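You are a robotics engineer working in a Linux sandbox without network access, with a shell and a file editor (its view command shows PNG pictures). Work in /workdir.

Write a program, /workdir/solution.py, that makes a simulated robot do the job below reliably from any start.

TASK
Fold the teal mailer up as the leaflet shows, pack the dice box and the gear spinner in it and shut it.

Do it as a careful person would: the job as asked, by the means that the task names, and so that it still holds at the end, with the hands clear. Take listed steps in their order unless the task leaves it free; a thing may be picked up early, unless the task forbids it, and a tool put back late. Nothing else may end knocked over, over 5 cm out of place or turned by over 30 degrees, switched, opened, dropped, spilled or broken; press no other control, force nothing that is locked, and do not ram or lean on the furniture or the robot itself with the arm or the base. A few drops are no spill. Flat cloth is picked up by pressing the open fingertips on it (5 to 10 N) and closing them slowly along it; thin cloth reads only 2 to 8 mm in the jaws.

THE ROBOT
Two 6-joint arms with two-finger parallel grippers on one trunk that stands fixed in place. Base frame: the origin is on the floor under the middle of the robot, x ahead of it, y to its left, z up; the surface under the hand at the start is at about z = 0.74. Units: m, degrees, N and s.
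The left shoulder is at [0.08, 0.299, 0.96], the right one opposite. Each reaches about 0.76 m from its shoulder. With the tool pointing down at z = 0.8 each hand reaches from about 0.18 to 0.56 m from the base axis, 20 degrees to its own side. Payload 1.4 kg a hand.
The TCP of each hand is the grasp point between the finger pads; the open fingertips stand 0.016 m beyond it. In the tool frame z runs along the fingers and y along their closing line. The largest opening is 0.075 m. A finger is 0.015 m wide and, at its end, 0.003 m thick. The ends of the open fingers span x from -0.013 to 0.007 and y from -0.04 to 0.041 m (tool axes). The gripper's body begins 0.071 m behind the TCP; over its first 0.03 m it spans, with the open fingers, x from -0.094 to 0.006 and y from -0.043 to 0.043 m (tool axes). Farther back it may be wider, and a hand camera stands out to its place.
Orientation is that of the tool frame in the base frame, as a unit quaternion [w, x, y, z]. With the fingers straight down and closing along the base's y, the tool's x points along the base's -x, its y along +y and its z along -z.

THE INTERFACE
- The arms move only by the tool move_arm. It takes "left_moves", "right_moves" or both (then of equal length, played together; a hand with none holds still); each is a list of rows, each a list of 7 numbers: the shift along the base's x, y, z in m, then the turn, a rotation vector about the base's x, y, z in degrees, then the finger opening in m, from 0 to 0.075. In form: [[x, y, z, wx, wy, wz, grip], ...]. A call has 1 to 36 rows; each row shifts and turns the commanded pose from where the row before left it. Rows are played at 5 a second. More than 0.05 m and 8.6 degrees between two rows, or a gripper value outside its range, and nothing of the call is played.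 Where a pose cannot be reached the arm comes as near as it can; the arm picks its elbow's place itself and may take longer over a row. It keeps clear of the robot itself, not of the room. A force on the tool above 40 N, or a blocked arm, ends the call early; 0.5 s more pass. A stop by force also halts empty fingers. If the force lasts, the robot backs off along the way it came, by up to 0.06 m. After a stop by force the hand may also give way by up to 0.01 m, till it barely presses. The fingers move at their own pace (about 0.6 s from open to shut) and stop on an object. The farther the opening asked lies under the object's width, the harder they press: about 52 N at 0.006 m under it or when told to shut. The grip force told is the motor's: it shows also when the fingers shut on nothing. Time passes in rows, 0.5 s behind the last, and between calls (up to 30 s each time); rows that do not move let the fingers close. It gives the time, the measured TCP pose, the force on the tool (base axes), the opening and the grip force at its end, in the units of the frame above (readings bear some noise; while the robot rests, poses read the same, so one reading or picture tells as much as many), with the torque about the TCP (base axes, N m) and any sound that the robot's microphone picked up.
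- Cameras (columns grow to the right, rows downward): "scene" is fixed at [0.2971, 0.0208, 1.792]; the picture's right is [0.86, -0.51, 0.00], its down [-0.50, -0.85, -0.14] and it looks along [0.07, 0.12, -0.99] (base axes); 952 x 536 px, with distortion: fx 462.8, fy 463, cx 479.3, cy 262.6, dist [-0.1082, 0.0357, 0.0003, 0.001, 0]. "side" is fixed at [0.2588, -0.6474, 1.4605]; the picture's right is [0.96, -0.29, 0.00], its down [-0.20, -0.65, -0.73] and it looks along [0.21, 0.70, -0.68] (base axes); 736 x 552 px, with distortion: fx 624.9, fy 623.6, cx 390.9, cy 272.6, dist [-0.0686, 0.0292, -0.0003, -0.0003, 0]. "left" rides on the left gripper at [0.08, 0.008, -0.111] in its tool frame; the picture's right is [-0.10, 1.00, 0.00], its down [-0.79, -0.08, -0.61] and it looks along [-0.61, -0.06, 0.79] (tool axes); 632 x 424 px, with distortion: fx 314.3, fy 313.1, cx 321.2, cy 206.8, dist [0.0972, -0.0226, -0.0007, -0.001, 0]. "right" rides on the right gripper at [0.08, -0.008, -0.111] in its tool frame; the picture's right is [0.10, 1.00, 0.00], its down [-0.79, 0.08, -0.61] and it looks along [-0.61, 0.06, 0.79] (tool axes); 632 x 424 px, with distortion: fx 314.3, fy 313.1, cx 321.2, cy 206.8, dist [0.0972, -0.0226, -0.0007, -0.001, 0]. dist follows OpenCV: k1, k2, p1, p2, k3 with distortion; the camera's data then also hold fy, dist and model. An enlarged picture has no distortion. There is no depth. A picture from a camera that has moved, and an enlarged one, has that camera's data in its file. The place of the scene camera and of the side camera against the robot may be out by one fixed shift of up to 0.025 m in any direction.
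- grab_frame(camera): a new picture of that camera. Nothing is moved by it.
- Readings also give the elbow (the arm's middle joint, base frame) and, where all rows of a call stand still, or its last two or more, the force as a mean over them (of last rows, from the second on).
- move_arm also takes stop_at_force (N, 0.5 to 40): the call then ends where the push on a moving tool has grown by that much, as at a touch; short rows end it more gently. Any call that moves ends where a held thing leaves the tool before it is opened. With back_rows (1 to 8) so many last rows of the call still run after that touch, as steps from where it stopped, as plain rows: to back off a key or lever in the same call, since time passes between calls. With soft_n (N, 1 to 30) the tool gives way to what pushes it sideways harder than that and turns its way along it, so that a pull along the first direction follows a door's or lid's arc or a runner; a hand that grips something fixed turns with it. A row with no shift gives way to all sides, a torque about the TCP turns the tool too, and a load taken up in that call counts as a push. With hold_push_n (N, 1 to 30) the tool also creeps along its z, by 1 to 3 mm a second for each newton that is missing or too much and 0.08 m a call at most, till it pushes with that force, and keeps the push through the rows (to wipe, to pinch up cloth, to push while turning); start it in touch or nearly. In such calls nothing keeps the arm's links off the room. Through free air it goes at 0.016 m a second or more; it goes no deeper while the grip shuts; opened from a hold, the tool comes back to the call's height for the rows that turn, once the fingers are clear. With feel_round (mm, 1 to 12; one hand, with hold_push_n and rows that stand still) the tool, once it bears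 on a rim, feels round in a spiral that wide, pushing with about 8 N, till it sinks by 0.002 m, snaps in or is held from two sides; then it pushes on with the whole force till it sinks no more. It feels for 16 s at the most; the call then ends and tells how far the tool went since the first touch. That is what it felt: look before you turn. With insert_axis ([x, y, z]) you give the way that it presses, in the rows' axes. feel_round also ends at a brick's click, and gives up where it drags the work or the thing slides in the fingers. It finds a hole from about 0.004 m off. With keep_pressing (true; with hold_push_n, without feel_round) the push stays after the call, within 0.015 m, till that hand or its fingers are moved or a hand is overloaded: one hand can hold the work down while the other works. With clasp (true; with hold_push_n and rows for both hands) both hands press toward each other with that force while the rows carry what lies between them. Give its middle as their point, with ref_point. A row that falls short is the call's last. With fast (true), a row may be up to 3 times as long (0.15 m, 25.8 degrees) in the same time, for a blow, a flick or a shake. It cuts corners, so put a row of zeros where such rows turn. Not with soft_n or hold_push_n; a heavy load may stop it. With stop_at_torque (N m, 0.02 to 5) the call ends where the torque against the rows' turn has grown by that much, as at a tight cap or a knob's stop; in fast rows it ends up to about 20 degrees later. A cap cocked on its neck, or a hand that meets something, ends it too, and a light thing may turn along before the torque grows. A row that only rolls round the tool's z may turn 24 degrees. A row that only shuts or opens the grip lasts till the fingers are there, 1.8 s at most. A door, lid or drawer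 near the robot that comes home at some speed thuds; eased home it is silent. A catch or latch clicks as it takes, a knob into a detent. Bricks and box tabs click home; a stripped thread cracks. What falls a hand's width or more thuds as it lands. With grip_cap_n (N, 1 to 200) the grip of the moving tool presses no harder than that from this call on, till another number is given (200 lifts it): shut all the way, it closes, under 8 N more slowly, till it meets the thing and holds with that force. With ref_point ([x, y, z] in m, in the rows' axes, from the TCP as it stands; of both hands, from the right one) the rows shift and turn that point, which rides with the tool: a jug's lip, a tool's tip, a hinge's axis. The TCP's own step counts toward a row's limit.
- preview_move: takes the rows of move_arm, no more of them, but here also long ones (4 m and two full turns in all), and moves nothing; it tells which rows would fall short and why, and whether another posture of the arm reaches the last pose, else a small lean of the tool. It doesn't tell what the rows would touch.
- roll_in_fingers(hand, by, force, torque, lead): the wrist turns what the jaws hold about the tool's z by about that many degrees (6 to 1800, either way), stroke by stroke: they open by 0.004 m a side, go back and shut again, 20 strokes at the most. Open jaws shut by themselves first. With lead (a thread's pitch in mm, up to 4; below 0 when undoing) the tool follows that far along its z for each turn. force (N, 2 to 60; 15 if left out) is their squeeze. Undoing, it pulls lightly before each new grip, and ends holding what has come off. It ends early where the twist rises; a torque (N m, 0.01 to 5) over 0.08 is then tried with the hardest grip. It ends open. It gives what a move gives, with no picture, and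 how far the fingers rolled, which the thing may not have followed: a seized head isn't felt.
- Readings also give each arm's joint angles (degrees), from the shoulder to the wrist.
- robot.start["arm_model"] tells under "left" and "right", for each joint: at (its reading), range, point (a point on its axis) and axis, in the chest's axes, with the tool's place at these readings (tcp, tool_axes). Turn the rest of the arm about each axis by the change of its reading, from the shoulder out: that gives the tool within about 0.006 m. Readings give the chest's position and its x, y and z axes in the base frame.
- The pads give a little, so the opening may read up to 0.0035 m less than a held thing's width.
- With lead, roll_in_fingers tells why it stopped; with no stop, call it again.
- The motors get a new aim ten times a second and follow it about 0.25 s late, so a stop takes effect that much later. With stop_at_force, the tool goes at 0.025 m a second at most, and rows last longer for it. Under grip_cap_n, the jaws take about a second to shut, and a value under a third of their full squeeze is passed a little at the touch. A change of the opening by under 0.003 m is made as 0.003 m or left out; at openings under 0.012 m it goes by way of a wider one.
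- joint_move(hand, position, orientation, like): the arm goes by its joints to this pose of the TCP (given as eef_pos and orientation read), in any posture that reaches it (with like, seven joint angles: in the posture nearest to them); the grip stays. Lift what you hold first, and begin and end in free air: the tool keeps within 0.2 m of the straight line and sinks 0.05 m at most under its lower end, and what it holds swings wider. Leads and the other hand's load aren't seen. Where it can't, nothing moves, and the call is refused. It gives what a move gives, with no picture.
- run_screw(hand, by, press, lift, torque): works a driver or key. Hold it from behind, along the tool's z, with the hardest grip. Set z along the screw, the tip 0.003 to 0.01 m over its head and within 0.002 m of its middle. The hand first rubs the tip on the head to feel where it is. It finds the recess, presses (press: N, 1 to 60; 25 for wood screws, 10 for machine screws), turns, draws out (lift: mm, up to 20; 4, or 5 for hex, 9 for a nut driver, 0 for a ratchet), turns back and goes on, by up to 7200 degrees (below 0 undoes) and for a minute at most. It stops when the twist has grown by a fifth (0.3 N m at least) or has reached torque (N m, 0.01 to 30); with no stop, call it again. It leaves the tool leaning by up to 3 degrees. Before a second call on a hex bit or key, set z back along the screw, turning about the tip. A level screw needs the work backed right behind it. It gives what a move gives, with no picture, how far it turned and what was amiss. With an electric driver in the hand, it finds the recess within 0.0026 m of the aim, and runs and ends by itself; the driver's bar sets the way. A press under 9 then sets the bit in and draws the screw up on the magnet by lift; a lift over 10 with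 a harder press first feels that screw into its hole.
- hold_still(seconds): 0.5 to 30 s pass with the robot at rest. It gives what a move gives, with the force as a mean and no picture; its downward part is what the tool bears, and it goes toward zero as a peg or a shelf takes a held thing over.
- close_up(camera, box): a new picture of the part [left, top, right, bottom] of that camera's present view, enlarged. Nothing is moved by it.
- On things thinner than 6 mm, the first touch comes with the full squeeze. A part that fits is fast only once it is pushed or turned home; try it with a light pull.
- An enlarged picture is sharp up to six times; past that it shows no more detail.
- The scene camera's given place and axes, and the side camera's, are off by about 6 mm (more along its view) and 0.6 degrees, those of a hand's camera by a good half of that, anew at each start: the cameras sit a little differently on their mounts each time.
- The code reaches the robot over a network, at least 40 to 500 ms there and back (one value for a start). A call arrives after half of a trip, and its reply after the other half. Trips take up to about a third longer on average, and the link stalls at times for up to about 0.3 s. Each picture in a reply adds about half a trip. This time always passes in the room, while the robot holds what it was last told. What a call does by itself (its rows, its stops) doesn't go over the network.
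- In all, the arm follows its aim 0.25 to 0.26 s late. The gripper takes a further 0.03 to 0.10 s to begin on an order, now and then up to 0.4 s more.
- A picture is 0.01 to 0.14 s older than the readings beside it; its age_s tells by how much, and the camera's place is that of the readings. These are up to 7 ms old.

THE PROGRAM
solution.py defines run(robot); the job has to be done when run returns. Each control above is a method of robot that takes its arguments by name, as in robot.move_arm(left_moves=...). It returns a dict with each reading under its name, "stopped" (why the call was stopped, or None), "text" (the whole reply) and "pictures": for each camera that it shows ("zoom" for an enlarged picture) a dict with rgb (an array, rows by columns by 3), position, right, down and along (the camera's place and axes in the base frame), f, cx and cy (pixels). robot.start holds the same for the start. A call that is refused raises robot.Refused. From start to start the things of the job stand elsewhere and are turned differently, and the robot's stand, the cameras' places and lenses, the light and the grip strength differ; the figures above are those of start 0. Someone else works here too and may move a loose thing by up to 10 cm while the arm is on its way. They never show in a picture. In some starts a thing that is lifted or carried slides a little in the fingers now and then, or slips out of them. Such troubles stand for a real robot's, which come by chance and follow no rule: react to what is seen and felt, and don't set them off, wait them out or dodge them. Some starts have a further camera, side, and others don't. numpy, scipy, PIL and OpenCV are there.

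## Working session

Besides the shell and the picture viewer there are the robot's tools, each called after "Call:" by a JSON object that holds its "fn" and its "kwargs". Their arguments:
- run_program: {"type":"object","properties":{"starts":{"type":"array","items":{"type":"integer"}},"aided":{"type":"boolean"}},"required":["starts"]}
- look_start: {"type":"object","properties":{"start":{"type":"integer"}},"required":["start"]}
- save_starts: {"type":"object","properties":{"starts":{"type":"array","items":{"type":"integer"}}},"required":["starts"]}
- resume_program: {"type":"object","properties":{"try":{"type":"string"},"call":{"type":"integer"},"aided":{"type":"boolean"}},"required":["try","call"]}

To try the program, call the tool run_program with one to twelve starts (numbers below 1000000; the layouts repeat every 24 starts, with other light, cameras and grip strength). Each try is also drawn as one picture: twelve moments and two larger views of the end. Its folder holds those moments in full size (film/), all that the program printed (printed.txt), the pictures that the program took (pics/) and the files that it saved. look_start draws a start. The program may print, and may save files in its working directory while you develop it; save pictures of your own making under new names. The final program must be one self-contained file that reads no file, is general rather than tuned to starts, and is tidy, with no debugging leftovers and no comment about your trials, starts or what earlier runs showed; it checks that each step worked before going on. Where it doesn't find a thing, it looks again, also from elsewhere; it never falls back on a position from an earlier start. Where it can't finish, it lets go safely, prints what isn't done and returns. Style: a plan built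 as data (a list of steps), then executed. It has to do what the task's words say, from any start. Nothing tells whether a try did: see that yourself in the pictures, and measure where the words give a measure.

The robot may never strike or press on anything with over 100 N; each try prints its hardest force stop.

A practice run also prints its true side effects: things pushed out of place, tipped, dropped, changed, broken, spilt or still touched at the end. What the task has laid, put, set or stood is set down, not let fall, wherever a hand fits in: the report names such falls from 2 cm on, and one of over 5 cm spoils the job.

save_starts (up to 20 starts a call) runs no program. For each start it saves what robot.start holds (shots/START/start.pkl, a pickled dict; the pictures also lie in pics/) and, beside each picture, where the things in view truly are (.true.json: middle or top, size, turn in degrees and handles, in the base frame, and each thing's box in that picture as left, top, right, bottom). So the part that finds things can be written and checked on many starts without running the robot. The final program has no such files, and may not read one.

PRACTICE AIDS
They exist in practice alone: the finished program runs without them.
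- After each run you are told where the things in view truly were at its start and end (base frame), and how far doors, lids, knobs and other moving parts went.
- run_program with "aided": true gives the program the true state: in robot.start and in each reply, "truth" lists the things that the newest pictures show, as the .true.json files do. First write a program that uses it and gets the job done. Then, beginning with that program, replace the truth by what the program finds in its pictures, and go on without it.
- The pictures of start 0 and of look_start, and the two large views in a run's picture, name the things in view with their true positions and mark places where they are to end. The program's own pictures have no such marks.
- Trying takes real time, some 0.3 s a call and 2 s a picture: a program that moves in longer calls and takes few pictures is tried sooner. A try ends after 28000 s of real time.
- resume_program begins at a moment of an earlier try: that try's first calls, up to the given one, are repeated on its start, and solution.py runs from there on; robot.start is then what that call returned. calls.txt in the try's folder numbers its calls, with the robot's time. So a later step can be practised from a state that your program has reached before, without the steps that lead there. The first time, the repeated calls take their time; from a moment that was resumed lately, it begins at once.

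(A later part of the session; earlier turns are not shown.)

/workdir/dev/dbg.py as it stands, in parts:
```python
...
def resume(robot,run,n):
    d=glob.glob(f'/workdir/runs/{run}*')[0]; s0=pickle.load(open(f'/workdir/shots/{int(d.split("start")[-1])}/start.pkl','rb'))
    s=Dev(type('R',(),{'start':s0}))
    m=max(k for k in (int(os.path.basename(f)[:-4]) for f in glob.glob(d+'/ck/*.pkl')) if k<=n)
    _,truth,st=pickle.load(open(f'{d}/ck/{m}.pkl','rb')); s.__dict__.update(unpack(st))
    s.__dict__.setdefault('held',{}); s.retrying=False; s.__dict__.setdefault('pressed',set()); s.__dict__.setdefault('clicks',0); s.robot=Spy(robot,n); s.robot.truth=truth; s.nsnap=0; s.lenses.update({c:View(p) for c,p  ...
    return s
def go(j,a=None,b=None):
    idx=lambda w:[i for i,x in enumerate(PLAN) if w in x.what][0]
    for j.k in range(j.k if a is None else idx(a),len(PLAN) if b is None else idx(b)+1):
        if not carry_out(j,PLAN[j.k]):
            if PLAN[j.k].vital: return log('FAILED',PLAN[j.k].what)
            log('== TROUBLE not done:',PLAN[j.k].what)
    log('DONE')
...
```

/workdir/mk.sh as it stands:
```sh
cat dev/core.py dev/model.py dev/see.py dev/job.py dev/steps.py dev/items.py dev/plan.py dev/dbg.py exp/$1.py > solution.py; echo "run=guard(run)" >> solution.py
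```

View /workdir/runs/101_start119/film.png

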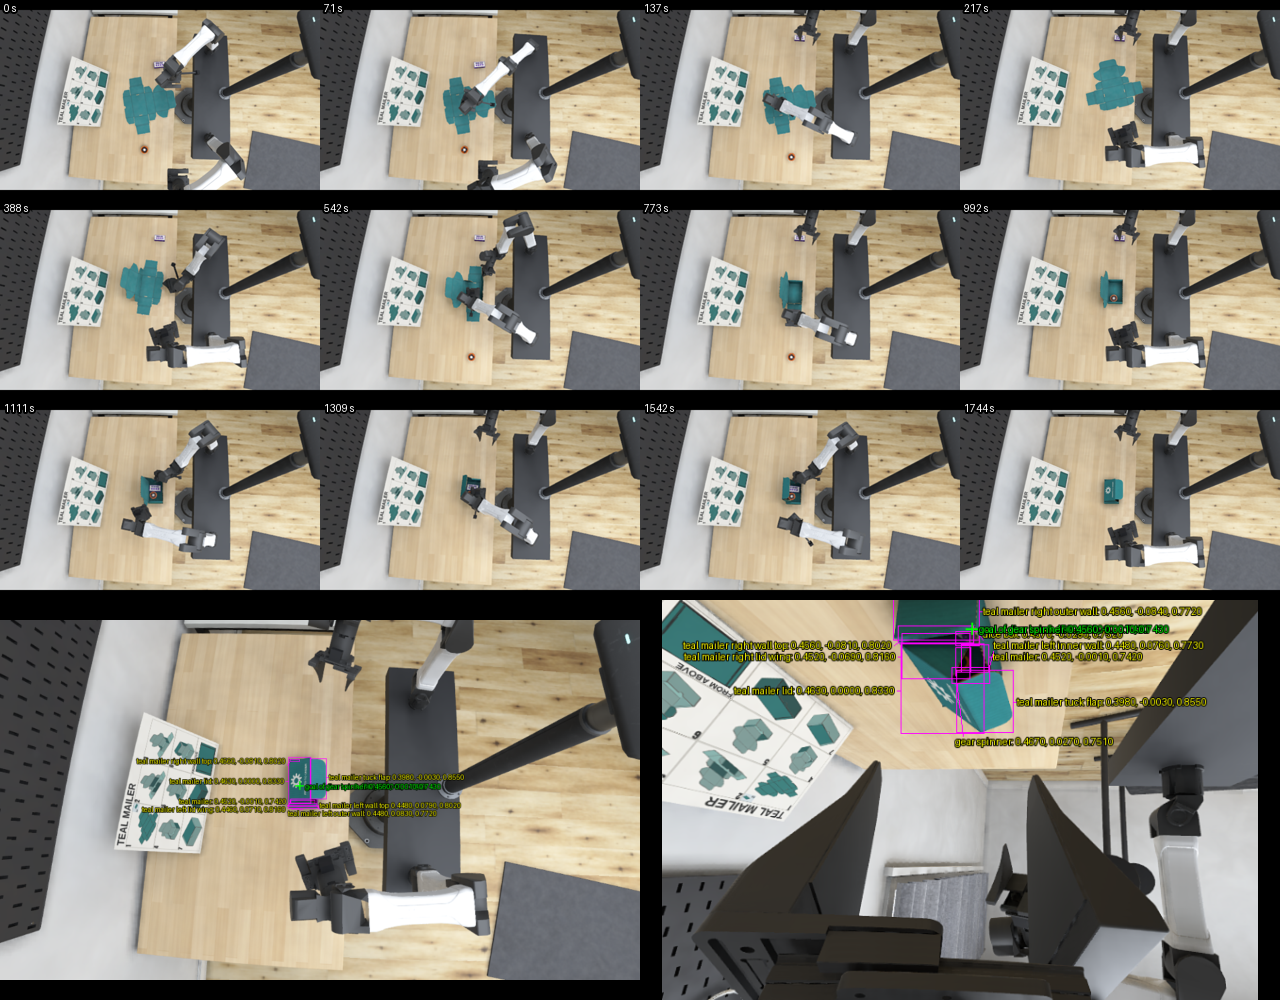

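```bash
cd /workdir && grep -n "^def " dev/steps.py dev/items.py | cut -c1-90; sed -n '/^def fold_wing/,$p' dev/steps.py; cat exp/g6.py; cat tmp/at.py
```

```text
dev/steps.py:9:def bear_down(job, side, landing, force):
dev/steps.py:20:def press_base(job, side, x, y, width, yaw=0, force=(0, 0, -15)):
dev/steps.py:27:def let_go_base(job, side, yaw=0, away=0):
dev/steps.py:32:def clamp(job, side, way, thickness=2.7):
dev/steps.py:39:def pinch_up(job, side, edge, outward, upright, roll=24):
dev/steps.py:57:def slip_under(job, side, start, end, rotation, pad):
dev/steps.py:68:def drag(job, tracks):
dev/steps.py:89:def stage(side, x, y, skew):
dev/steps.py:94:def off_stage(job):
dev/steps.py:100:def arrange(job, side):
dev/steps.py:122:def move_out(job, side):
dev/steps.py:129:def tip_wing(job, side):
dev/steps.py:133:def tip_front(job, side):
dev/steps.py:137:def tip_side(job, side):
dev/steps.py:144:def raise_back(job, side):
dev/steps.py:229:def raise_front(job, side):
dev/steps.py:247:def fold_ear(job, side, end):
dev/steps.py:265:def front_grip(angle, height=46, **more):
dev/steps.py:273:def carry(job, side):
dev/steps.py:284:def fold_ears(job, side):
dev/steps.py:293:def on_wall(outer, top, inner, reach, y=-10):
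dev/steps.py:299:def ear_grip(angle, out=0, **more):
dev/steps.py:307:def hold_back(job, side):
dev/steps.py:317:def let_go_back(job, side):
dev/steps.py:321:def shut_front(job, side):
dev/steps.py:333:def roll_side(job, side):
dev/steps.py:368:def wall_grip(z, roll=0, **more):
dev/steps.py:372:def seat_side(job, side):
dev/steps.py:392:def click_side(job, side):
dev/steps.py:406:def side_grip(out=0, **more):
dev/steps.py:410:def hold_side(job, side):
dev/steps.py:418:def let_go_side(job, side):
dev/steps.py:422:def hold_base(job, side):
dev/steps.py:426:def raise_side(job, side):
dev/steps.py:450:def finish_side(job, side):
dev/steps.py:458:def twist_wing(job, side):
dev/steps.py:473:def flatten_wing(job, side):
dev/steps.py:494:def twist_tuck(job, side):
dev/steps.py:510:def press_side(job, side):
dev/steps.py:523:def unpress_side(job, side):
dev/steps.py:528:def reopen_lid(job, side):
dev/steps.py:545:def close_lid(job, side):
dev/steps.py:580:def fold_wing(job, side):
dev/steps.py:587:def fold_tuck(job, side):
dev/steps.py:593:def press_lid(job, side):
dev/items.py:5:def fit_view(view, pose, reaches=(20, 14, 10, 6, 4, 3, 2, 2)):
dev/items.py:12:def find_blank(job):
dev/items.py:25:def sight_blank(job, side, chance):
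dev/items.py:53:def survey(job, side):
dev/items.py:114:def sight_item(job, item, camera, near):
dev/items.py:121:def is_inside(job, place):
dev/items.py:125:def find_item(job, item):
dev/items.py:141:def holding(pose, yaw, pitch, back=0, up=0, **more):
dev/items.py:148:def pick(job, side, item, pitches):
dev/items.py:182:def bring(job, side, ways, speed):
dev/items.py:190:def set_down(job, side, spot, yaw, opening):
dev/items.py:198:def set_aside(job, side, ways):
dev/items.py:207:def park(job, side):
dev/items.py:214:def pack(job, side):
dev/items.py:231:def item_place(job, side):
dev/items.py:236:def slide_item(job, side, goal):
dev/items.py:254:def make_room(job, side):
dev/items.py:258:def settle(job, side):
dev/items.py:264:def is_parked(job, side):
dev/items.py:269:def is_packed(job, side):
dev/items.py:275:def leaves_room(job, side):
dev/items.py:280:def is_settled(job, side):
def fold_wing(job, side):
    hold_side(job, -side)
    twist_wing(job, side)
    flatten_wing(job, side)
    let_go_side(job, -side)


def fold_tuck(job, side):
    hold_side(job, -side)
    twist_tuck(job, side)
    let_go_side(job, -side)


def press_lid(job, side):
    """Press on the lid near its crease and near its tuck: it is home if both lie level."""
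    lean, heights = tool(-20, 0, -30), []
    job.do({side: [at((20, 0, 130), lean, grip=0)]})
    for y in (35, -35):
        job.do({side: [stay(), at((0, y, 90), lean)]})
        job.do({side: [at((0, y, 62), lean), stay(force=(0, 0, -10), rows=4)]}, 0.05)
        heights.append(job.where(side)[2])
        job.do({side: [stay(rows=2), at((0, y, 90), lean)]})
    job.note(f"heights {np.round(heights, 1)}")
    if heights[1] < heights[0] + 3.5:
        job.pressed.add("lid")
    job.do({side: [REST]})
def run(robot):
    r=robot.hold_still(seconds=0.5); t=[]
    for c in ('scene','right','left'):
        g=robot.grab_frame(camera=c); t+=g['truth']; Image.fromarray(g['pictures'][c]['rgb']).save(f'v_{c}.png')
    log(show(true_angles(t))); T=fine_truth(t); log(T[:2,3],yaw_of(T))
    for x in t:
        if x['name'] in('dice box','gear spinner'): log(x['name'],(apply(inverse(T),np.array(x['centre']))*1000).round(1),x['yaw'],x['tilt'],x['size'])
    for h in ('left','right'): log(h,apply(inverse(T),np.array(r[h+'_eef_pos']))*1000,r[h+'_force'],r[h+'_width'])
import sys,glob,json,re
from PIL import Image
# pictures of the see nearest before the given robot times
rows=[]
for spec in sys.argv[1:]:
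    d,t=spec.split(':'); d=glob.glob(f'runs/{d}*')[0]; t=float(t)
    calls=[l.split() for l in open(d+'/calls.txt') if re.match(r'\d',l)]
    shots=[c for c in calls if c[3] in('close_up','grab_frame')]
    pics=sorted(glob.glob(d+'/pics/*.png')+glob.glob(d+'/pics/*.jpg'),key=lambda f:int(re.search(r'/(\d+)_',f[f.index('pics'):])[1]))
    pics=pics[len(pics)-len(shots):] if len(pics)>=len(shots) else pics
    k=max(i for i,c in enumerate(shots) if float(c[1])<=t+1); print(d,len(shots),len(pics),shots[k][:2],pics[k])
    rows.append([Image.open(f).convert('RGB') for f in pics[k-2:k+1]])
W,H=400,290; im=Image.new('RGB',(3*W,H*len(rows)))
for r,row in enumerate(rows):
    for c,p in enumerate(row): p.thumbnail((W,H)); im.paste(p,(c*W,r*H))
im.save('tmp/a.png')
```

```bash
cd /workdir && sed -n 406,425p dev/steps.py; sed -n 458,579p dev/steps.py; awk '$2>1090 && $2<1450' runs/101_start119/calls.txt | awk '{printf "%s:%s:%s ", $1,$2,substr($4,1,5)}' | cut -c1-3000; cat exp/g2.py
```

```text
def side_grip(out=0, **more):
    return at((79.85, -14 - 0.25 * out, 42 + out), tool(-90, 0, -42), **more)


def hold_side(job, side):
    """Hold the mailer down by a finished side wall."""
    job.do({side: [side_grip(50, grip=35)]})
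    clamp(job, side, side_grip(), 9.4)
    job.do({side: [stay(force=(0, 0, -13), rows=2)]})
    job.note("side held")


def let_go_side(job, side):
    job.do({side: [stay(rows=2), stay(35, rows=3), side_grip(50), REST]})


def hold_base(job, side):
    press_base(job, side, 25, 0, 0)


def twist_wing(job, side):
    """Take the wing by its faces and turn it about its crease."""
    def grip(angle, out=0, **more):
        return at((100 + 0.75 * out, 170 + 0.65 * out, 1.35), turn([-90, 0, 0]) @ tool(0, 0, -50), on=job.panel(side, "wing", wing=angle), **more)

    now = job.angle("wing", side) + 15
    job.do({side: [grip(now, 90, grip=40), grip(now, 40)]})
    clamp(job, side, grip(now))
    job.note("gripped")
    job.do({side: [grip(angle) for angle in np.linspace(now, 112, 7)[1:]]})
    job.note("twisted")
    job.do({side: [grip(angle) for angle in (95, 78, 62)] + [stay(35, rows=3), grip(62, 60)]})
    job.note("let go")


def flatten_wing(job, side):
    """Sweep the wing on with the front finger while the other one comes to back the lid, and squeeze it flat."""
    tilt = job.panel(side, "lid") @ inverse(folded("lid", back=90))
    lean = tool(0, 0, -70)

    def sweep(angle, reach=40, force=0):
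        c, s = cos_sin(angle)
        width = np.interp(angle, [60, 85, 105, 120, 140, 160], [40, 58, 48, 38, 27, 14])
        return at((72.1 + reach * c, 51.5 - reach * s, 118), lean, (-1, width / 2 + 1.5, 16), width, (-force, 0, 0), on=tilt)

    job.do({side: [sweep(45, 90), sweep(35, 45)]})
    job.note("behind")
    job.do({side: [sweep(angle, force=1.5) for angle in range(60, 166, 15)]}, 0.06)
    job.note("round")
    job.do({side: [at((34, 50, 118), lean, grip=0, rows=4, on=tilt)]})
    job.call("hold_still", seconds=3)
    job.note("flat")
    job.do({side: [sweep(angle) for angle in range(160, 69, -15)] + [sweep(45, 80), REST]}, 0.1)
    job.note("wing")


def twist_tuck(job, side):
    """Take the tuck flap by its faces and fold it well over, bending the lid back as it goes."""
    def grip(lid, tuck, out=0, **more):
        return at((15 + 0.7 * out, 243 + 0.7 * out, 1.35), turn([-90, 0, 0]) @ tool(0, 0, -46), on=job.panel(side, "tuck", lid=lid, tuck=tuck), **more)

    lid, now = job.angle("lid"), job.angle("tuck") + 15
    job.do({side: [grip(lid, now, 100, grip=45), grip(lid, now, 45)]})
    clamp(job, side, grip(lid, now))
    job.note("gripped")
    job.do({side: [grip(*angles) for angles in np.linspace((lid, now), (-48, 115), 8)[1:]]})
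    job.call("hold_still", seconds=5)
    job.note("twisted")
    job.do({side: [grip(*angles) for angles in np.linspace((-48, 115), (-5, 62), 5)[1:]] + [stay(35, rows=3), grip(-5, 62, 70), REST]})
    job.note("tuck")


def press_side(job, side):
    """Hold the mailer down on the top of a side wall, near the front, where the lid comes last."""
    lean = tool(0, 0, -65)
    for x in (76.5, 73):
        job.do({side: [at((120, -28, 90), lean, CORNER, 30), at((100, -28, 76), lean, CORNER), at((x, -28, 72), lean, CORNER)]})
        bear_down(job, side, at((x, -28, 60.5), lean, CORNER, rows=2), (0, 0, -14))
        job.note("side pressed")
        if job.where(side, CORNER)[2] > 48:
            return
        job.do({side: [at((125, -40, 60), lean, CORNER)]}, 0.08)
    raise Trouble(f"the {HAND[side]} hand has slipped off the wall")


def unpress_side(job, side):
    lean = tool(0, 0, -65)
    job.do({side: [at((78, -28, 64), lean, CORNER, rows=3), at((95, -28, 74), lean, CORNER), at((130, -28, 100), lean), REST]})


def reopen_lid(job, side):
    """With a finger's flank under the tuck's edge, bend the half shut lid back till it stays open."""
    def under(lid, force=0, short=(0, 0, 0)):
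        edge = apply(job.panel(side, "tuck", lid=lid), np.array([0, 266, 1.35]) * MM) / MM
        return at(edge + short, tool(0, 42, -25), (-1, -8, -4), 0, -force * job.panel(side, "lid", lid=lid)[:3, 2])

    now = job.angle("lid")
    press_side(job, -side)
    job.do({side: [under(now, short=(0, -55, 25)), under(now, short=(0, -12, -10))]})
    job.note("before")
    for lid in np.linspace(now, -45, 6):
        job.do({side: [under(lid, 1.5)]}, 0.1)
        job.note("back")
    job.do({side: [under(-25), under(-5), under(10, short=(0, -25, 25)), REST]}, 0.1)
    unpress_side(job, -side)


def close_lid(job, side):
    """With a fingertip on the tuck and the other on the lid, bend the tuck in and lead it behind the front wall."""
    def astride(lid, tuck, on_tuck, on_lid, near=28, slack=0):
        flap, top = job.panel(side, "tuck", lid=lid, tuck=tuck), job.panel(side, "lid", lid=lid)
        roll = max(5, lid + tuck / 2 - 90)
        across, depth = near * np.array(cos_sin(lid + tuck - 90 - roll))
        width = across + max(depth, 0) * np.tan(np.radians(max(lid - roll, 0))) + slack
        spot = apply(flap, np.array([0, 212.1 + near, 0]) * MM) / MM
        return at(spot, turn([roll, 0, 0]) @ tool(0, 0, -40), (3, width / 2 + 1, 16), width, on_tuck * flap[:3, 2] + on_lid * top[:3, 2])

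    def pressing(lid, force):
        top = job.panel(side, "lid", lid=lid)
        return at(apply(top, np.array([0, 186, 0]) * MM) / MM, tool(0, 15, -40), (3, -31, 16), 60, force * top[:3, 2])

    lid, tuck = job.angle("lid"), job.angle("tuck")
    first = astride(lid, tuck - 12, 0, 0, slack=20)
    press_side(job, -side)
    job.do({side: [at((130, -10, 220), tool(0, 8, -40), grip=40), Way(frame(None, (0, 0, 0.04)) @ first.pose, first.grip)]})
    job.do({side: [first]}, 0.08)
    job.note("above")
    for step in ((lid + 8, tuck + 5, 1, 0, 28, 15), (6, 78, 2, 0, 28, 8), (18, 88, 2.5, 0.7), (30, 97, 2.5, 1.5), (42, 107, 2.5, 2),
                 (50, 114, 3, 2.5), (59, 114, 3, 2.5), (67, 110, 3, 3)):
        job.do({side: [astride(*step)]}, 0.05)
        job.note(f"lid{step[0]:.0f}")
    job.do({side: [astride(70, 105, 1.5, 3.5)]}, 0.05)
    job.note("lid70")
    unpress_side(job, -side)
    job.note("lid71")
    for step in ((76, 3), (83, 5), (90, 8)):
        job.do({side: [pressing(*step)]}, 0.05)
        job.note(f"press{step[1]:.0f}")
    job.do({side: [stay(rows=2), at((30, -30, 130), tool(0, 15, -40)), REST]})
    job.note("closed")


577:1090.7:move_ 578:1094.7:move_ 579:1096.8:move_ 580:1097.0:close 581:1097.3:close 582:1097.7:close 583:1103.8:move_ 584:1107.0:move_ 585:1108.5:move_ 586:1110.9:move_ 587:1113.9:move_ 588:1118.3:move_ 589:1122.1:move_ 590:1125.0:move_ 591:1128.1:move_ 592:1129.6:move_ 593:1133.3:hold_ 594:1138.2:move_ 595:1142.3:move_ 596:1144.2:move_ 597:1144.4:close 598:1144.8:close 599:1145.2:close 600:1151.0:move_ 601:1154.3:move_ 602:1155.9:move_ 603:1158.6:move_ 604:1161.8:move_ 605:1165.4:move_ 606:1171.1:hold_ 607:1176.5:move_ 608:1180.6:move_ 609:1182.5:move_ 610:1182.8:close 611:1183.1:close 612:1183.7:close 613:1190.8:move_ 614:1193.6:move_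 615:1194.8:move_ 616:1198.5:move_ 617:1200.5:move_ 618:1201.4:joint 619:1201.6:close 620:1202.0:close 621:1202.3:close 622:1207.5:move_ 623:1209.7:move_ 624:1212.8:move_ 625:1214.2:move_ 626:1215.5:move_ 627:1216.9:move_ 628:1218.2:move_ 629:1219.5:move_ 630:1220.9:move_ 631:1222.2:move_ 632:1223.4:move_ 633:1224.5:move_ 634:1226.1:move_ 635:1230.1:move_ 636:1231.7:move_ 637:1232.7:move_ 638:1233.8:move_ 639:1237.4:move_ 640:1239.3:move_ 641:1239.5:close 642:1239.9:close 643:1240.2:close 644:1269.6:move_ 645:1271.7:move_ 646:1275.1:move_ 647:1276.0:move_ 648:1277.3:move_ 649:1278.7:move_ 650:1280.0:move_ 651:1281.4:move_ 652:1282.7:move_ 653:1288.1:move_ 654:1292.1:move_ 655:1294.1:move_ 656:1294.3:close 657:1294.7:close 658:1295.0:close 659:1309.4:move_ 660:1312.2:move_ 661:1313.5:move_ 662:1317.3:move_ 663:1319.2:move_ 664:1319.5:close 665:1319.8:close 666:1320.2:close 667:1323.4:move_ 668:1326.6:move_ 669:1328.2:move_ 670:1330.9:move_ 671:1333.9:move_ 672:1336.0:move_ 673:1341.8:hold_ 674:1347.1:move_ 675:1351.3:move_ 676:1353.2:move_ 677:1353.5:close 678:1353.8:close 679:1354.2:close 680:1363.7:move_ 681:1366.6:move_ 682:1367.8:move_ 683:1371.7:move_ 684:1373.8:move_ 685:1374.0:close 686:1374.3:close 687:1374.7:close 688:1377.9:move_ 689:1381.0:move_ 690:1382.6:move_ 691:1385.8:move_ 692:1388.8:move_ 693:1390.9:move_ 694:1396.7:hold_ 695:1402.0:move_ 696:1406.2:move_ 697:1408.1:move_ 698:1408.3:close 699:1408.7:close 700:1409.1:close 701:1414.0:move_ 702:1416.1:move_ 703:1419.2:move_ 704:1420.6:move_ 705:1421.9:move_ 706:1422.9:move_ 707:1424.2:move_ 708:1425.5:move_ 709:1426.9:move_ 710:1428.2:move_ 711:1429.4:move_ 712:1430.6:move_ 713:1431.9:move_ 714:1433.4:move_ 715:1435.9:move_ 716:1437.6:move_ 717:1439.7:move_ 718:1441.2:move_ 719:1444.0:move_ 720:1444.9:joint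 721:1445.9:joint 722:1446.1:close 723:1446.5:close 724:1446.8:close 
def run(robot):
    j=resume(robot,'071_start17',439); go(j,'pack the gear spinner','slide the dice box')
```

Call:
{"fn": "save_starts", "kwargs": {"starts": [119]}}

```text
shots/119: start.pkl, pics/000_scene.true.json, pics/000_right.true.json, pics/000_left.true.json, pics/000_side.true.json
```

```bash
cd /workdir && python3 tmp/at.py 101_start119:1182 101_start119:1239 101_start119:1446 101_start119:1586
```

```text
runs/101_start119 226 226 ['610', '1182.8'] runs/101_start119/pics/662_zoom.png
runs/101_start119 226 226 ['642', '1239.9'] runs/101_start119/pics/695_zoom.png
runs/101_start119 226 226 ['724', '1446.8'] runs/101_start119/pics/779_zoom.png
runs/101_start119 226 226 ['782', '1586.5'] runs/101_start119/pics/839_zoom.png
```

View /workdir/tmp/a.png

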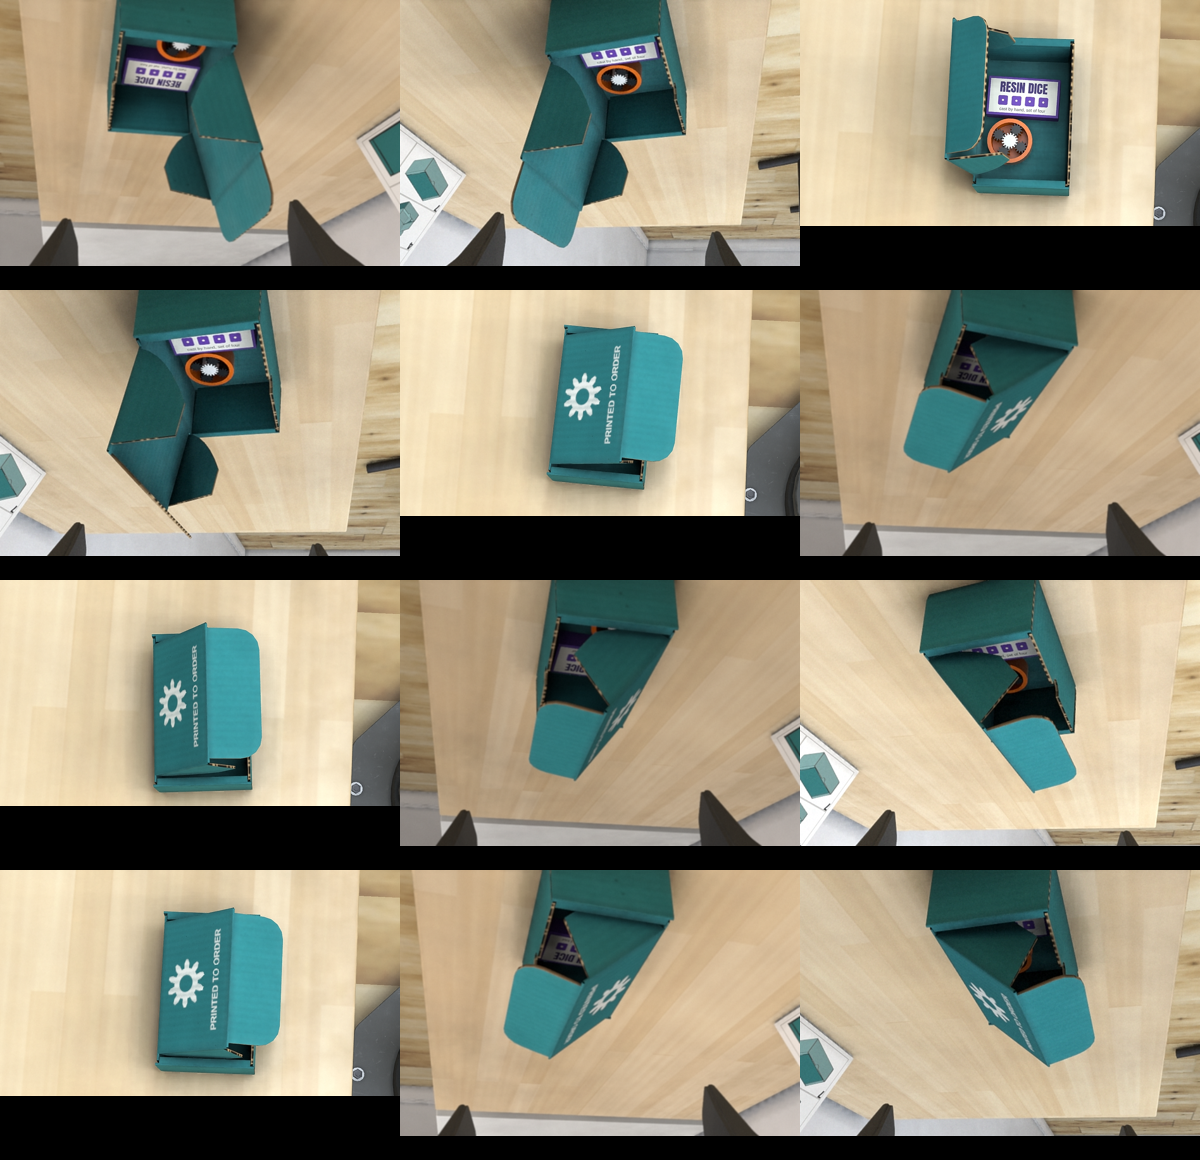

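```bash
cd /workdir && sed -n '/^def resume/,/^def go/p' dev/dbg.py | head -50; sed -n '/^def go/,$p' dev/dbg.py | head -30; grep -n "def note" -A28 dev/dbg.py | head -60; cat > exp/g2.py <<'E'
def run(robot):
    j=resume(robot,'101_start119',618); go(j,'shut the lid','shut the lid')
E
```

```text
def resume(robot,run,n):
    d=glob.glob(f'/workdir/runs/{run}*')[0]; s0=pickle.load(open(f'/workdir/shots/{int(d.split("start")[-1])}/start.pkl','rb'))
    s=Dev(type('R',(),{'start':s0}))
    m=max(k for k in (int(os.path.basename(f)[:-4]) for f in glob.glob(d+'/ck/*.pkl')) if k<=n)
    _,truth,st=pickle.load(open(f'{d}/ck/{m}.pkl','rb')); s.__dict__.update(unpack(st))
    s.__dict__.setdefault('held',{}); s.retrying=False; s.__dict__.setdefault('pressed',set()); s.__dict__.setdefault('clicks',0); s.robot=Spy(robot,n); s.robot.truth=truth; s.nsnap=0; s.lenses.update({c:View(p) for c,p in s0['pictures'].items()if c=='scene'}); s.robot.side=View(s0['pictures']['side']) if 'side' in s0['pictures'] else None
    return s
def go(j,a=None,b=None):
def go(j,a=None,b=None):
    idx=lambda w:[i for i,x in enumerate(PLAN) if w in x.what][0]
    for j.k in range(j.k if a is None else idx(a),len(PLAN) if b is None else idx(b)+1):
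        if not carry_out(j,PLAN[j.k]):
            if PLAN[j.k].vital: return log('FAILED',PLAN[j.k].what)
            log('== TROUBLE not done:',PLAN[j.k].what)
    log('DONE')
def place(x,y,yaw): return frame(turn([0,0,yaw]),[x,y,TABLE])
def spring(b,h):
    "force the tool exerts (mailer axes), from the joint lag"
    a=b.arms[h]; qc,_=a.solve(a.aim,a.q); tau=(qc-a.q-a.push)*a.STIFFNESS; T,J=a.jacobian(a.q); Jp=J[:3]+np.cross(J[3:].T,0.016*T[:3,2]).T
    w=1/np.array([.3,.8,.6,.05,.06,.05]); return (np.linalg.lstsq(Jp.T*w[:,None],tau*w,rcond=None)[0]@b.pose[:3,:3]).round(1)

def guard(f):
    def g(robot):
        import traceback
        try: f(robot)
        except Exception as e: log('CRASH',repr(e),[(x.name,x.lineno) for x in traceback.extract_tb(e.__traceback__)][1:])
    return g
67:    def note(s,tag):
68-        if s.D is None or tag[:2]=='==': return log(f'[{s.robot.n}]',tag)
69-        T=fine_truth(s.robot.truth); D=np.eye(4) if T is None else inverse(s.pose)@s.D@T; m=[t for t in s.robot.truth if t['name']=='teal mailer']
70-        F=lambda h:(s.arms[h].force@s.pose[:3,:3]).round(0)
71-        now=true_angles(s.robot.truth); old=s.__dict__.setdefault('told',{}); ch={k:v for k,v in now.items() if abs(v-old.get(k,0))>0.9}; old.update(ch); V=lambda v:','.join(str(int(round(x))) for x in v); H=''
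72-        for sd,h in HAND.items():
73-            p=s.where(sd)
74-            if np.abs(p-old.get(h,0)).max()>2 and p[0]<225: H+=f" {h[0].upper()}({V(p)}) F({V(F(h))}) w{s.arms[h].width/MM:.0f}"; old[h]=p
75-        z=[(round(t['centre'][2]*1000-741),t['tilt']) for t in m]
76-        if tag[:4]=='item' or tag=='slid': H+=' '+str([(apply(inverse(T),t['centre'])[:2]*1000).round().tolist() for t in s.robot.truth if t['name'] in('dice box','gear spinner') and T is not None])
77-        log(f"\n[{s.robot.n}] {s.robot.t:.0f}s {tag}: {' '.join(f'{short(k)}={v:.0f}' for k,v in ch.items())} | d{V([*D[:2,3]/MM,turn_of(D[:3,:3])[2]])}{'' if z==[(0,0)] else z}{H}")
78-        for t,*a in s.snaps:
79-            if t==tag: s.snap(*a)
80-    def trace(s,p,goal,angle):
81-        v=s.where(p.side,p.point)-p.hinge; LOG.write(f'{goal:.0f}>{angle:.0f} f{p.force:.1f} r{np.linalg.norm(np.cross(v,p.axis)):.0f}; ')
82-    def snap(s,cam,p=(0,0,50),half=170):
83-        s.nsnap+=1
84-        if cam in SIDES: r=s.call('grab_frame',camera=cam); rgb=r['pictures'][cam]['rgb']
85-        else:
86-            v=s.lenses[cam] if cam in s.lenses else s.robot.__dict__.get('side') or View(s.robot.start['pictures'][cam]); P=apply(s.pose,np.array(p)*MM); u=v.project(P); hp=half*MM*v.f[0]/np.linalg.norm(P-v.pose[:3,3]); H,W=v.rgb.shape[:2]
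87-            r=s.call('close_up',camera=cam,box=[int(max(0,u[0]-hp)),int(max(0,u[1]-hp*.75)),int(min(W,u[0]+hp)),int(min(H,u[1]+hp*.75))]); rgb=r['pictures']['zoom']['rgb']
88-        Image.fromarray(rgb).save(f's{s.nsnap:02d}.png'); LOG.write(f'snap{s.nsnap} ')
89-def resume(robot,run,n):
90-    d=glob.glob(f'/workdir/runs/{run}*')[0]; s0=pickle.load(open(f'/workdir/shots/{int(d.split("start")[-1])}/start.pkl','rb'))
91-    s=Dev(type('R',(),{'start':s0}))
92-    m=max(k for k in (int(os.path.basename(f)[:-4]) for f in glob.glob(d+'/ck/*.pkl')) if k<=n)
93-    _,truth,st=pickle.load(open(f'{d}/ck/{m}.pkl','rb')); s.__dict__.update(unpack(st))
94-    s.__dict__.setdefault('held',{}); s.retrying=False; s.__dict__.setdefault('pressed',set()); s.__dict__.setdefault('clicks',0); s.robot=Spy(robot,n); s.robot.truth=truth; s.nsnap=0; s.lenses.update({c:View(p) for c,p in s0['pictures'].items()if c=='scene'}); s.robot.side=View(s0['pictures']['side']) if 'side' in s0['pictures'] else None
95-    return s
```

```bash
cd /workdir && cat exp/g1.py && sh mk.sh g1
```

```text
def run(robot):
    go(Dev(Spy(robot)))
```

Call:
{"fn": "run_program", "kwargs": {"starts": [119], "aided": true}}

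```text
start 119: the program ran to its end; ended at 1516 s after 774 calls; force stops 0; side effects: none; picture: runs/103_start119/film.png
truly, at the start (base frame, m): teal mailer middle [0.541, 0.095, 0.741], turned 103.0 degrees; dice box middle [0.408, -0.22, 0.749], turned -172.0 degrees; teal mailer inside top [0.537, 0.094, 0.743], turned 103.0 degrees; gear spinner middle [0.481, 0.411, 0.748], turned -167.0 degrees; teal mailer tuck flap middle [0.308, 0.041, 0.741], turned to -0.0 degrees (shut 90.0, open 0.0); teal mailer left lid wing middle [0.404, -0.034, 0.741], turned to 0.0 degrees (shut 90.0, open 0.0); teal mailer lid middle [0.383, 0.058, 0.741], turned to -0.0 degrees (shut 90.0, open 0.0); teal mailer left back ear middle [0.486, -0.023, 0.741], turned to 0.0 degrees (shut 90.0, open 0.0); teal mailer right lid wing middle [0.361, 0.15, 0.741], turned to 0.0 degrees (shut 90.0, open 0.0); teal mailer back wall middle [0.461, 0.076, 0.741], turned to -0.0 degrees (shut 90.0, open 0.0); teal mailer right back ear middle [0.439, 0.176, 0.741], turned to 0.0 degrees (shut 90.0, open 0.0); teal mailer left outer wall middle [0.567, -0.016, 0.741], turned to -0.0 degrees (shut 90.0, open 0.0); teal mailer left wall top middle [0.575, -0.049, 0.741], turned to -0.0 degrees (shut 90.0, open 0.0); teal mailer left inner wall middle [0.582, -0.081, 0.741], turned to -0.0 degrees (shut 90.0, open 0.0); teal mailer right outer wall middle [0.515, 0.206, 0.741], turned to -0.0 degrees (shut 90.0, open 0.0); teal mailer right wall top middle [0.507, 0.239, 0.741], turned to -0.0 degrees (shut 90.0, open 0.0)
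truly, at the end (base frame, m): teal mailer middle [0.428, 0.005, 0.741], turned -89.0 degrees; dice box middle [0.435, -0.019, 0.752], turned -179.0 degrees; teal mailer inside top [0.432, 0.005, 0.743], turned -89.0 degrees; gear spinner middle [0.451, 0.033, 0.751], turned 161.0 degrees; teal mailer right wall top middle [0.429, -0.075, 0.802], turned to 94.7 degrees (shut 90.0, open 0.0); teal mailer left wall top middle [0.427, 0.085, 0.802], turned to 93.4 degrees (shut 90.0, open 0.0); teal mailer right outer wall middle [0.429, -0.079, 0.772], turned to 89.6 degrees (shut 90.0, open 0.0); teal mailer right front ear middle [0.399, -0.076, 0.771], turned to 89.5 degrees (shut 90.0, open 0.0); teal mailer left outer wall middle [0.427, 0.088, 0.772], turned to 89.6 degrees (shut 90.0, open 0.0); teal mailer right inner wall middle [0.429, -0.072, 0.772], turned to 84.6 degrees (shut 90.0, open 0.0); teal mailer right lid wing middle [0.43, -0.063, 0.778], turned to 100.6 degrees (shut 90.0, open 0.0); teal mailer left lid wing middle [0.428, 0.077, 0.778], turned to 90.2 degrees (shut 90.0, open 0.0); teal mailer left front ear middle [0.397, 0.085, 0.771], turned to 89.4 degrees (shut 90.0, open 0.0); teal mailer left inner wall middle [0.427, 0.081, 0.772], turned to 85.9 degrees (shut 90.0, open 0.0); teal mailer right back ear middle [0.457, -0.075, 0.77], turned to 89.5 degrees (shut 90.0, open 0.0); teal mailer left back ear middle [0.455, 0.085, 0.77], turned to 89.5 degrees (shut 90.0, open 0.0)
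truly, parts that move: teal mailer tuck flap turns from 90 (shut) to 0 (open) degrees: -0 at the start, -0.1 to 115.6 on the way, 88.1 at the end; teal mailer left lid wing turns from 90 (shut) to 0 (open) degrees: 0 at the start, 0 to 172 on the way, 90.2 at the end; teal mailer lid turns from 90 (shut) to 0 (open) degrees: -0 at the start, -39.3 to 91.5 on the way, 91.5 at the end; teal mailer left back ear turns from 90 (shut) to 0 (open) degrees: 0 at the start, -1.2 to 170.9 on the way, 89.5 at the end; teal mailer right lid wing turns from 90 (shut) to 0 (open) degrees: 0 at the start, -8.9 to 172 on the way, 100.6 at the end; teal mailer back wall turns from 90 (shut) to 0 (open) degrees: -0 at the start, -0.1 to 140.3 on the way, 91.2 at the end; teal mailer right back ear turns from 90 (shut) to 0 (open) degrees: 0 at the start, -8.3 to 170.7 on the way, 89.5 at the end; teal mailer left outer wall turns from 90 (shut) to 0 (open) degrees: -0 at the start, -0.1 to 90.4 on the way, 89.6 at the end
0 s: find the flat mailer
94 s: set the gear spinner aside
115 s: set the dice box aside
137 s: turn the flat mailer toward the hands
152 s: turn the flat mailer toward the hands
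166 s: turn the flat mailer toward the hands
180 s: turn the flat mailer toward the hands
195 s: turn the flat mailer toward the hands
210 s: turn the flat mailer toward the hands
224 s: turn the flat mailer toward the hands
237 s: turn the flat mailer toward the hands
251 s: turn the flat mailer toward the hands
264 s: tip a wing up
286 s: fold the back wall up
  broken off: the right hand has missed the card
316 s: turn the flat mailer toward the hands
333 s: turn the flat mailer toward the hands
346 s: fold the back wall up
404 s: slide the mailer clear of the table's edge
421 s: tip the front wall up
444 s: fold the front wall up
496 s: draw the mailer to where both hands reach it
520 s: fold the left ears in
574 s: fold the right ears in
638 s: tip the right wall up
662 s: fold the right wall up
703 s: push the front wall upright
744 s: roll the right wall in
787 s: press the right wall's tab into its slot
815 s: draw the mailer to where both hands reach it
840 s: draw the mailer to where both hands reach it
854 s: tip the left wall up
874 s: draw the mailer to where both hands reach it
889 s: draw the mailer to where both hands reach it
903 s: tip the left wall up
923 s: draw the mailer to where both hands reach it
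938 s: fold the left wall up
984 s: roll the left wall in
1033 s: press the left wall's tab into its slot
1062 s: pack the gear spinner
1100 s: draw the mailer to where both hands reach it
1118 s: slide the gear spinner aside to make room
1142 s: pack the dice box
1205 s: slide the gear spinner clear of the lid's flaps
1232 s: slide the dice box clear of the lid's flaps
1258 s: fold the right wing
1304 s: fold the left wing
1354 s: fold the tuck flap
1398 s: shut the lid
1439 s: press the lid home
```

```bash
cd /workdir && awk '/== fold the right wing/{f=1} f' runs/103_start119/log.txt | grep -v '^$' | cut -c1-200; echo; awk '/== shut the lid/{f=1} f' runs/100_start116/log.txt | grep -v '^$' | cut -c1-200; grep -n "SEE\|==" runs/103_start119/log.txt | sed -n '/press the right/,/fold the left wall/p' | cut -c1-160
```

```text
[675] == fold the right wing
[678] 1268s side held: li=86 | d0,-3,-1[(1, 0)] L(79,-19,34) F(2,4,10) w9
[680] 1273s gripped: rw=16 | d0,-3,-1[(1, 0)] R(100,56,115) F(0,-2,0) w2
[681] 1278s twisted: rw=111 | d0,-3,0[(1, 0)] R(63,34,119) F(4,-3,-1) w2
[682] 1282s let go: rw=56 | d0,-3,0 R(105,11,171) F(-2,2,0) w35
[683] 1285s behind:  | d0,-3,0 R(107,60,117) F(-1,-3,0) w40
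[684] 1288s round: rw=165 lid=-15 | d-1,-3,0[(1, 1)] R(30,64,121) F(1,-2,0) w14
[686] 1293s flat: rw=172 lid=-12 | d-1,-3,0 R(32,63,118) F(-1,1,2) w7
[687] 1298s wing:  | d-1,-4,0
[692] 1304s SEE 418,13,-92 ERR(3.2,2.5,0.1) lo=90(+4) lt=94(-6) li=86(+6) rw=101 rt=92(-4) ri=87(+5)
[692] == fold the left wing
[695] 1318s side held: rbe=89 rw=101 lt=94 | d5,-4,0[(1, 0)] R(63,-6,50) F(-3,1,14) w9
[697] 1324s gripped: lw=16 | d5,-4,0[(1, 0)] L(98,52,120) F(-1,-2,1) w2
[698] 1328s twisted: lw=110 | d6,-4,0 L(58,35,128) F(0,-3,4) w2
[699] 1332s let go: lw=55 | d6,-4,0[(1, 0)] L(103,10,172) F(2,1,-1) w35
[700] 1335s behind:  | d6,-4,0[(1, 0)] L(108,57,116) F(1,-3,1) w40
[701] 1338s round: lw=162 rt=94 lid=-17 | d6,-3,-1[(2, 1)] L(34,59,116) F(-1,-3,0) w14
[703] 1343s flat: lw=172 lid=-13 | d7,-4,0[(1, 1)]
[704] 1348s wing:  | d7,-4,0
[709] 1354s SEE 418,9,-91 ERR(3.9,1.6,0.2) lw=100 lo=90(+3) lt=94(-6) li=86(+6) rt=93(-4) ri=87(+5)
[709] == fold the tuck flap
[712] 1371s side held: ri=88 rt=93 | d6,-5,1[(1, 0)] R(66,-7,49) F(-4,2,15) w9
[714] 1377s gripped: tuck=12 lid=-12 lw=100 | d6,-5,1 L(16,70,188) F(-1,-2,1) w2
[716] 1386s twisted: tuck=111 lw=90 lid=-39 back=85 | d7,-2,-1 L(14,97,146) F(-2,-1,4) w2
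[717] 1392s tuck: back=89 lid=-15 | d7,-3,-1[(1, 0)]
[722] 1398s SEE 420,4,-91 ERR(2.8,1.4,0.0) tuck=65 lw=90 lo=90(+3) lt=94(-6) li=86(+6) rt=92(-3) ri=87(+5)
[722] == shut the lid
[724] 1409s side pressed: rt=94 ri=85 tuck=65 | d1,-3,0 R(68,-13,78) F(0,1,18) w30
[726] 1414s above: tuck=66 | d1,-3,0 L(-3,81,182) F(2,4,1) w35
[727] 1415s lid-7: tuck=72 lid=-7 back=91 | d1,-3,0 L(-4,63,180) F(1,5,2) w39
[728] 1416s lid6: tuck=79 lid=9 | d1,-3,0 L(-3,33,169) F(2,3,2) w36
[729] 1418s lid18: tuck=85 lid=23 | d1,-3,0 L(-3,8,157) F(1,1,4) w29
[730] 1419s lid30: tuck=103 lid=27 | d1,-3,0 L(-5,-6,141) F(1,1,4) w29
[731] 1420s lid42: tuck=116 lid=32 | d1,-3,0 L(-5,-10,126) F(0,2,4) w34
[732] 1422s lid50: lid=49 | d1,-3,0 L(-4,-22,112) F(-1,-2,6) w30
[733] 1423s lid59: rw=103 lid=62 | d1,-3,0 L(-3,-29,97) F(-1,-3,5) w29
[734] 1424s lid67: rt=95 rw=107 lid=70 ri=84 | d1,-3,0 L(-3,-33,85) F(-1,-3,6) w31
[735] 1426s lid70: tuck=113 lid=73 rw=117 | d1,-3,0 L(-4,-36,79) F(0,-2,5) w33
[736] 1430s lid71: tuck=112 rw=101 | d1,-2,0[(1, 0)]
[737] 1432s press3: tuck=96 lid=83 | d0,-8,2[(1, 0)] L(0,-58,68) F(-1,-1,2) w60
[738] 1433s press5: tuck=88 lid=92 | d-2,-11,2 L(2,-62,58) F(-1,0,8) w60
[739] 1434s press8:  | d-2,-11,2
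[740] 1437s closed:  | d2,-6,2
[744] 1439s SEE 416,4,-89 ERR(2.3,0.1,-0.1) lid=92(-6) tuck=88 lw=90(+10) lt=93(-5) li=86(+6) rt=95(-6) ri=85(+7)
[744] == press the lid home
[751] 1472s heights [64.9 62.5]:  | d0,-1,0 L(1,-36,85) F(0,1,-1) w0
[774] 1511s SEE 417,3,-89 ERR(0.5,3.9,179.9) lid=92(-3) lw=90(+10) lt=93(-5) li=86(+6) rt=95(-6) ri=85(+7)
DONE

[582] == shut the lid
[584] 1082s side pressed: rt=95 ri=85 | d1,-1,0 R(74,-31,65) F(0,-3,16) w30
[586] 1086s above: tuck=64 | d1,-1,0 L(-4,76,182) F(3,4,2) w35
[587] 1087s lid-6: tuck=73 lid=-6 | d1,-1,0 L(-3,58,178) F(2,5,2) w39
[588] 1088s lid6: tuck=83 lid=7 | d1,-1,0 L(-3,30,167) F(1,3,2) w36
[589] 1090s lid18: tuck=89 lid=20 | d1,-1,0 L(-3,5,152) F(2,1,4) w29
[590] 1091s lid30: tuck=96 lid=27 | d1,-1,0 L(-3,-6,140) F(0,0,3) w32
[591] 1092s lid42: tuck=102 lid=40 | d1,-1,0 L(-5,-17,123) F(0,0,4) w32
[592] 1094s lid50: tuck=106 lid=54 | d1,-1,0 L(-3,-26,107) F(0,-2,4) w31
[593] 1095s lid59: tuck=108 rw=108 lid=65 | d1,-1,0 L(-3,-32,93) F(1,-1,3) w30
[594] 1097s lid67: tuck=108 rw=123 lid=72 | d1,-1,0 L(-4,-34,82) F(-1,-4,5) w31
[595] 1098s lid70: tuck=103 rw=130 lid=74 | d1,-1,0 L(-6,-35,80) F(0,-1,6) w34
   !! 596 move_arm stopped in row 6 (left hand): the held thing left the tool; the commanded pose is now the measured one stopped in row 6 (left hand): the held thing left the tool; the commanded pose
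[597] 1100s lid71: tuck=96 lid=82 rw=100 | d-1,0,0 R(125,-31,94) F(0,-1,1) w30 L(-1,-39,71) F(0,0,3) w34
[598] 1102s press3: tuck=94 lid=85 | d-2,-3,1 L(4,-52,68) F(-1,-1,3) w60
[599] 1103s press5: tuck=88 lid=92 | d-4,-5,0 L(4,-55,60) F(-2,-2,10) w60
[600] 1103s press8:  | d-4,-5,0 L(1,-55,61) F(-5,-5,18) w60
[601] 1107s closed:  | d-1,-3,1
[607] 1110s SEE 414,1,-89 lid=92(-5) tuck=88 lo=90(+3) lt=93(-5) li=86(+6) rt=95(-6) ri=85(+7)
[607] == press the lid home
[614] 1137s heights [66.4 64.5]:  | d2,-1,0 L(0,-37,88) F(0,1,-1) w0
[619] 1141s SEE 414,1,-89 lid=92(-5) lo=90(+3) lt=93(-5) li=86(+6) rt=95(-6) ri=85(+7)
DONE
167:[437] == press the right wall's tab into its slot
170:[444] 815s SEE 430,-3,-81 ERR(2.4,1.6,0.5) rt=95(-7) ri=84(+8)
171:[444] == draw the mailer to where both hands reach it
174:[452] 840s SEE 406,-3,-90 ERR(-3.2,0.9,0.5) rt=95(-7) ri=84(+8)
175:[452] == draw the mailer to where both hands reach it
178:[460] 854s SEE 405,4,-89 ERR(2.6,1.1,-0.1) rt=95(-7) ri=84(+7)
179:[460] == tip the left wall up
180:[469] 874s SEE 405,7,-89 ERR(2.6,1.8,-0.0) li=7 rt=95(-7) ri=84(+7)
181:[469] == draw the mailer to where both hands reach it
184:[477] 889s SEE 407,3,-89 li=7(+3) rt=95(-7) ri=84(+7)
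185:[477] == draw the mailer to where both hands reach it
188:[485] 903s SEE 407,2,-89 ERR(2.5,1.0,-0.1) rt=95(-7) ri=84(+7)
189:[485] == tip the left wall up
190:[494] 923s SEE 407,6,-89 li=13 rt=95(-7) ri=84(+7)
191:[494] == draw the mailer to where both hands reach it
194:[502] 938s SEE 409,6,-89 ERR(2.3,2.3,-0.1) rt=95(-6) ri=84(+7)
195:[502] == fold the left wall up
```

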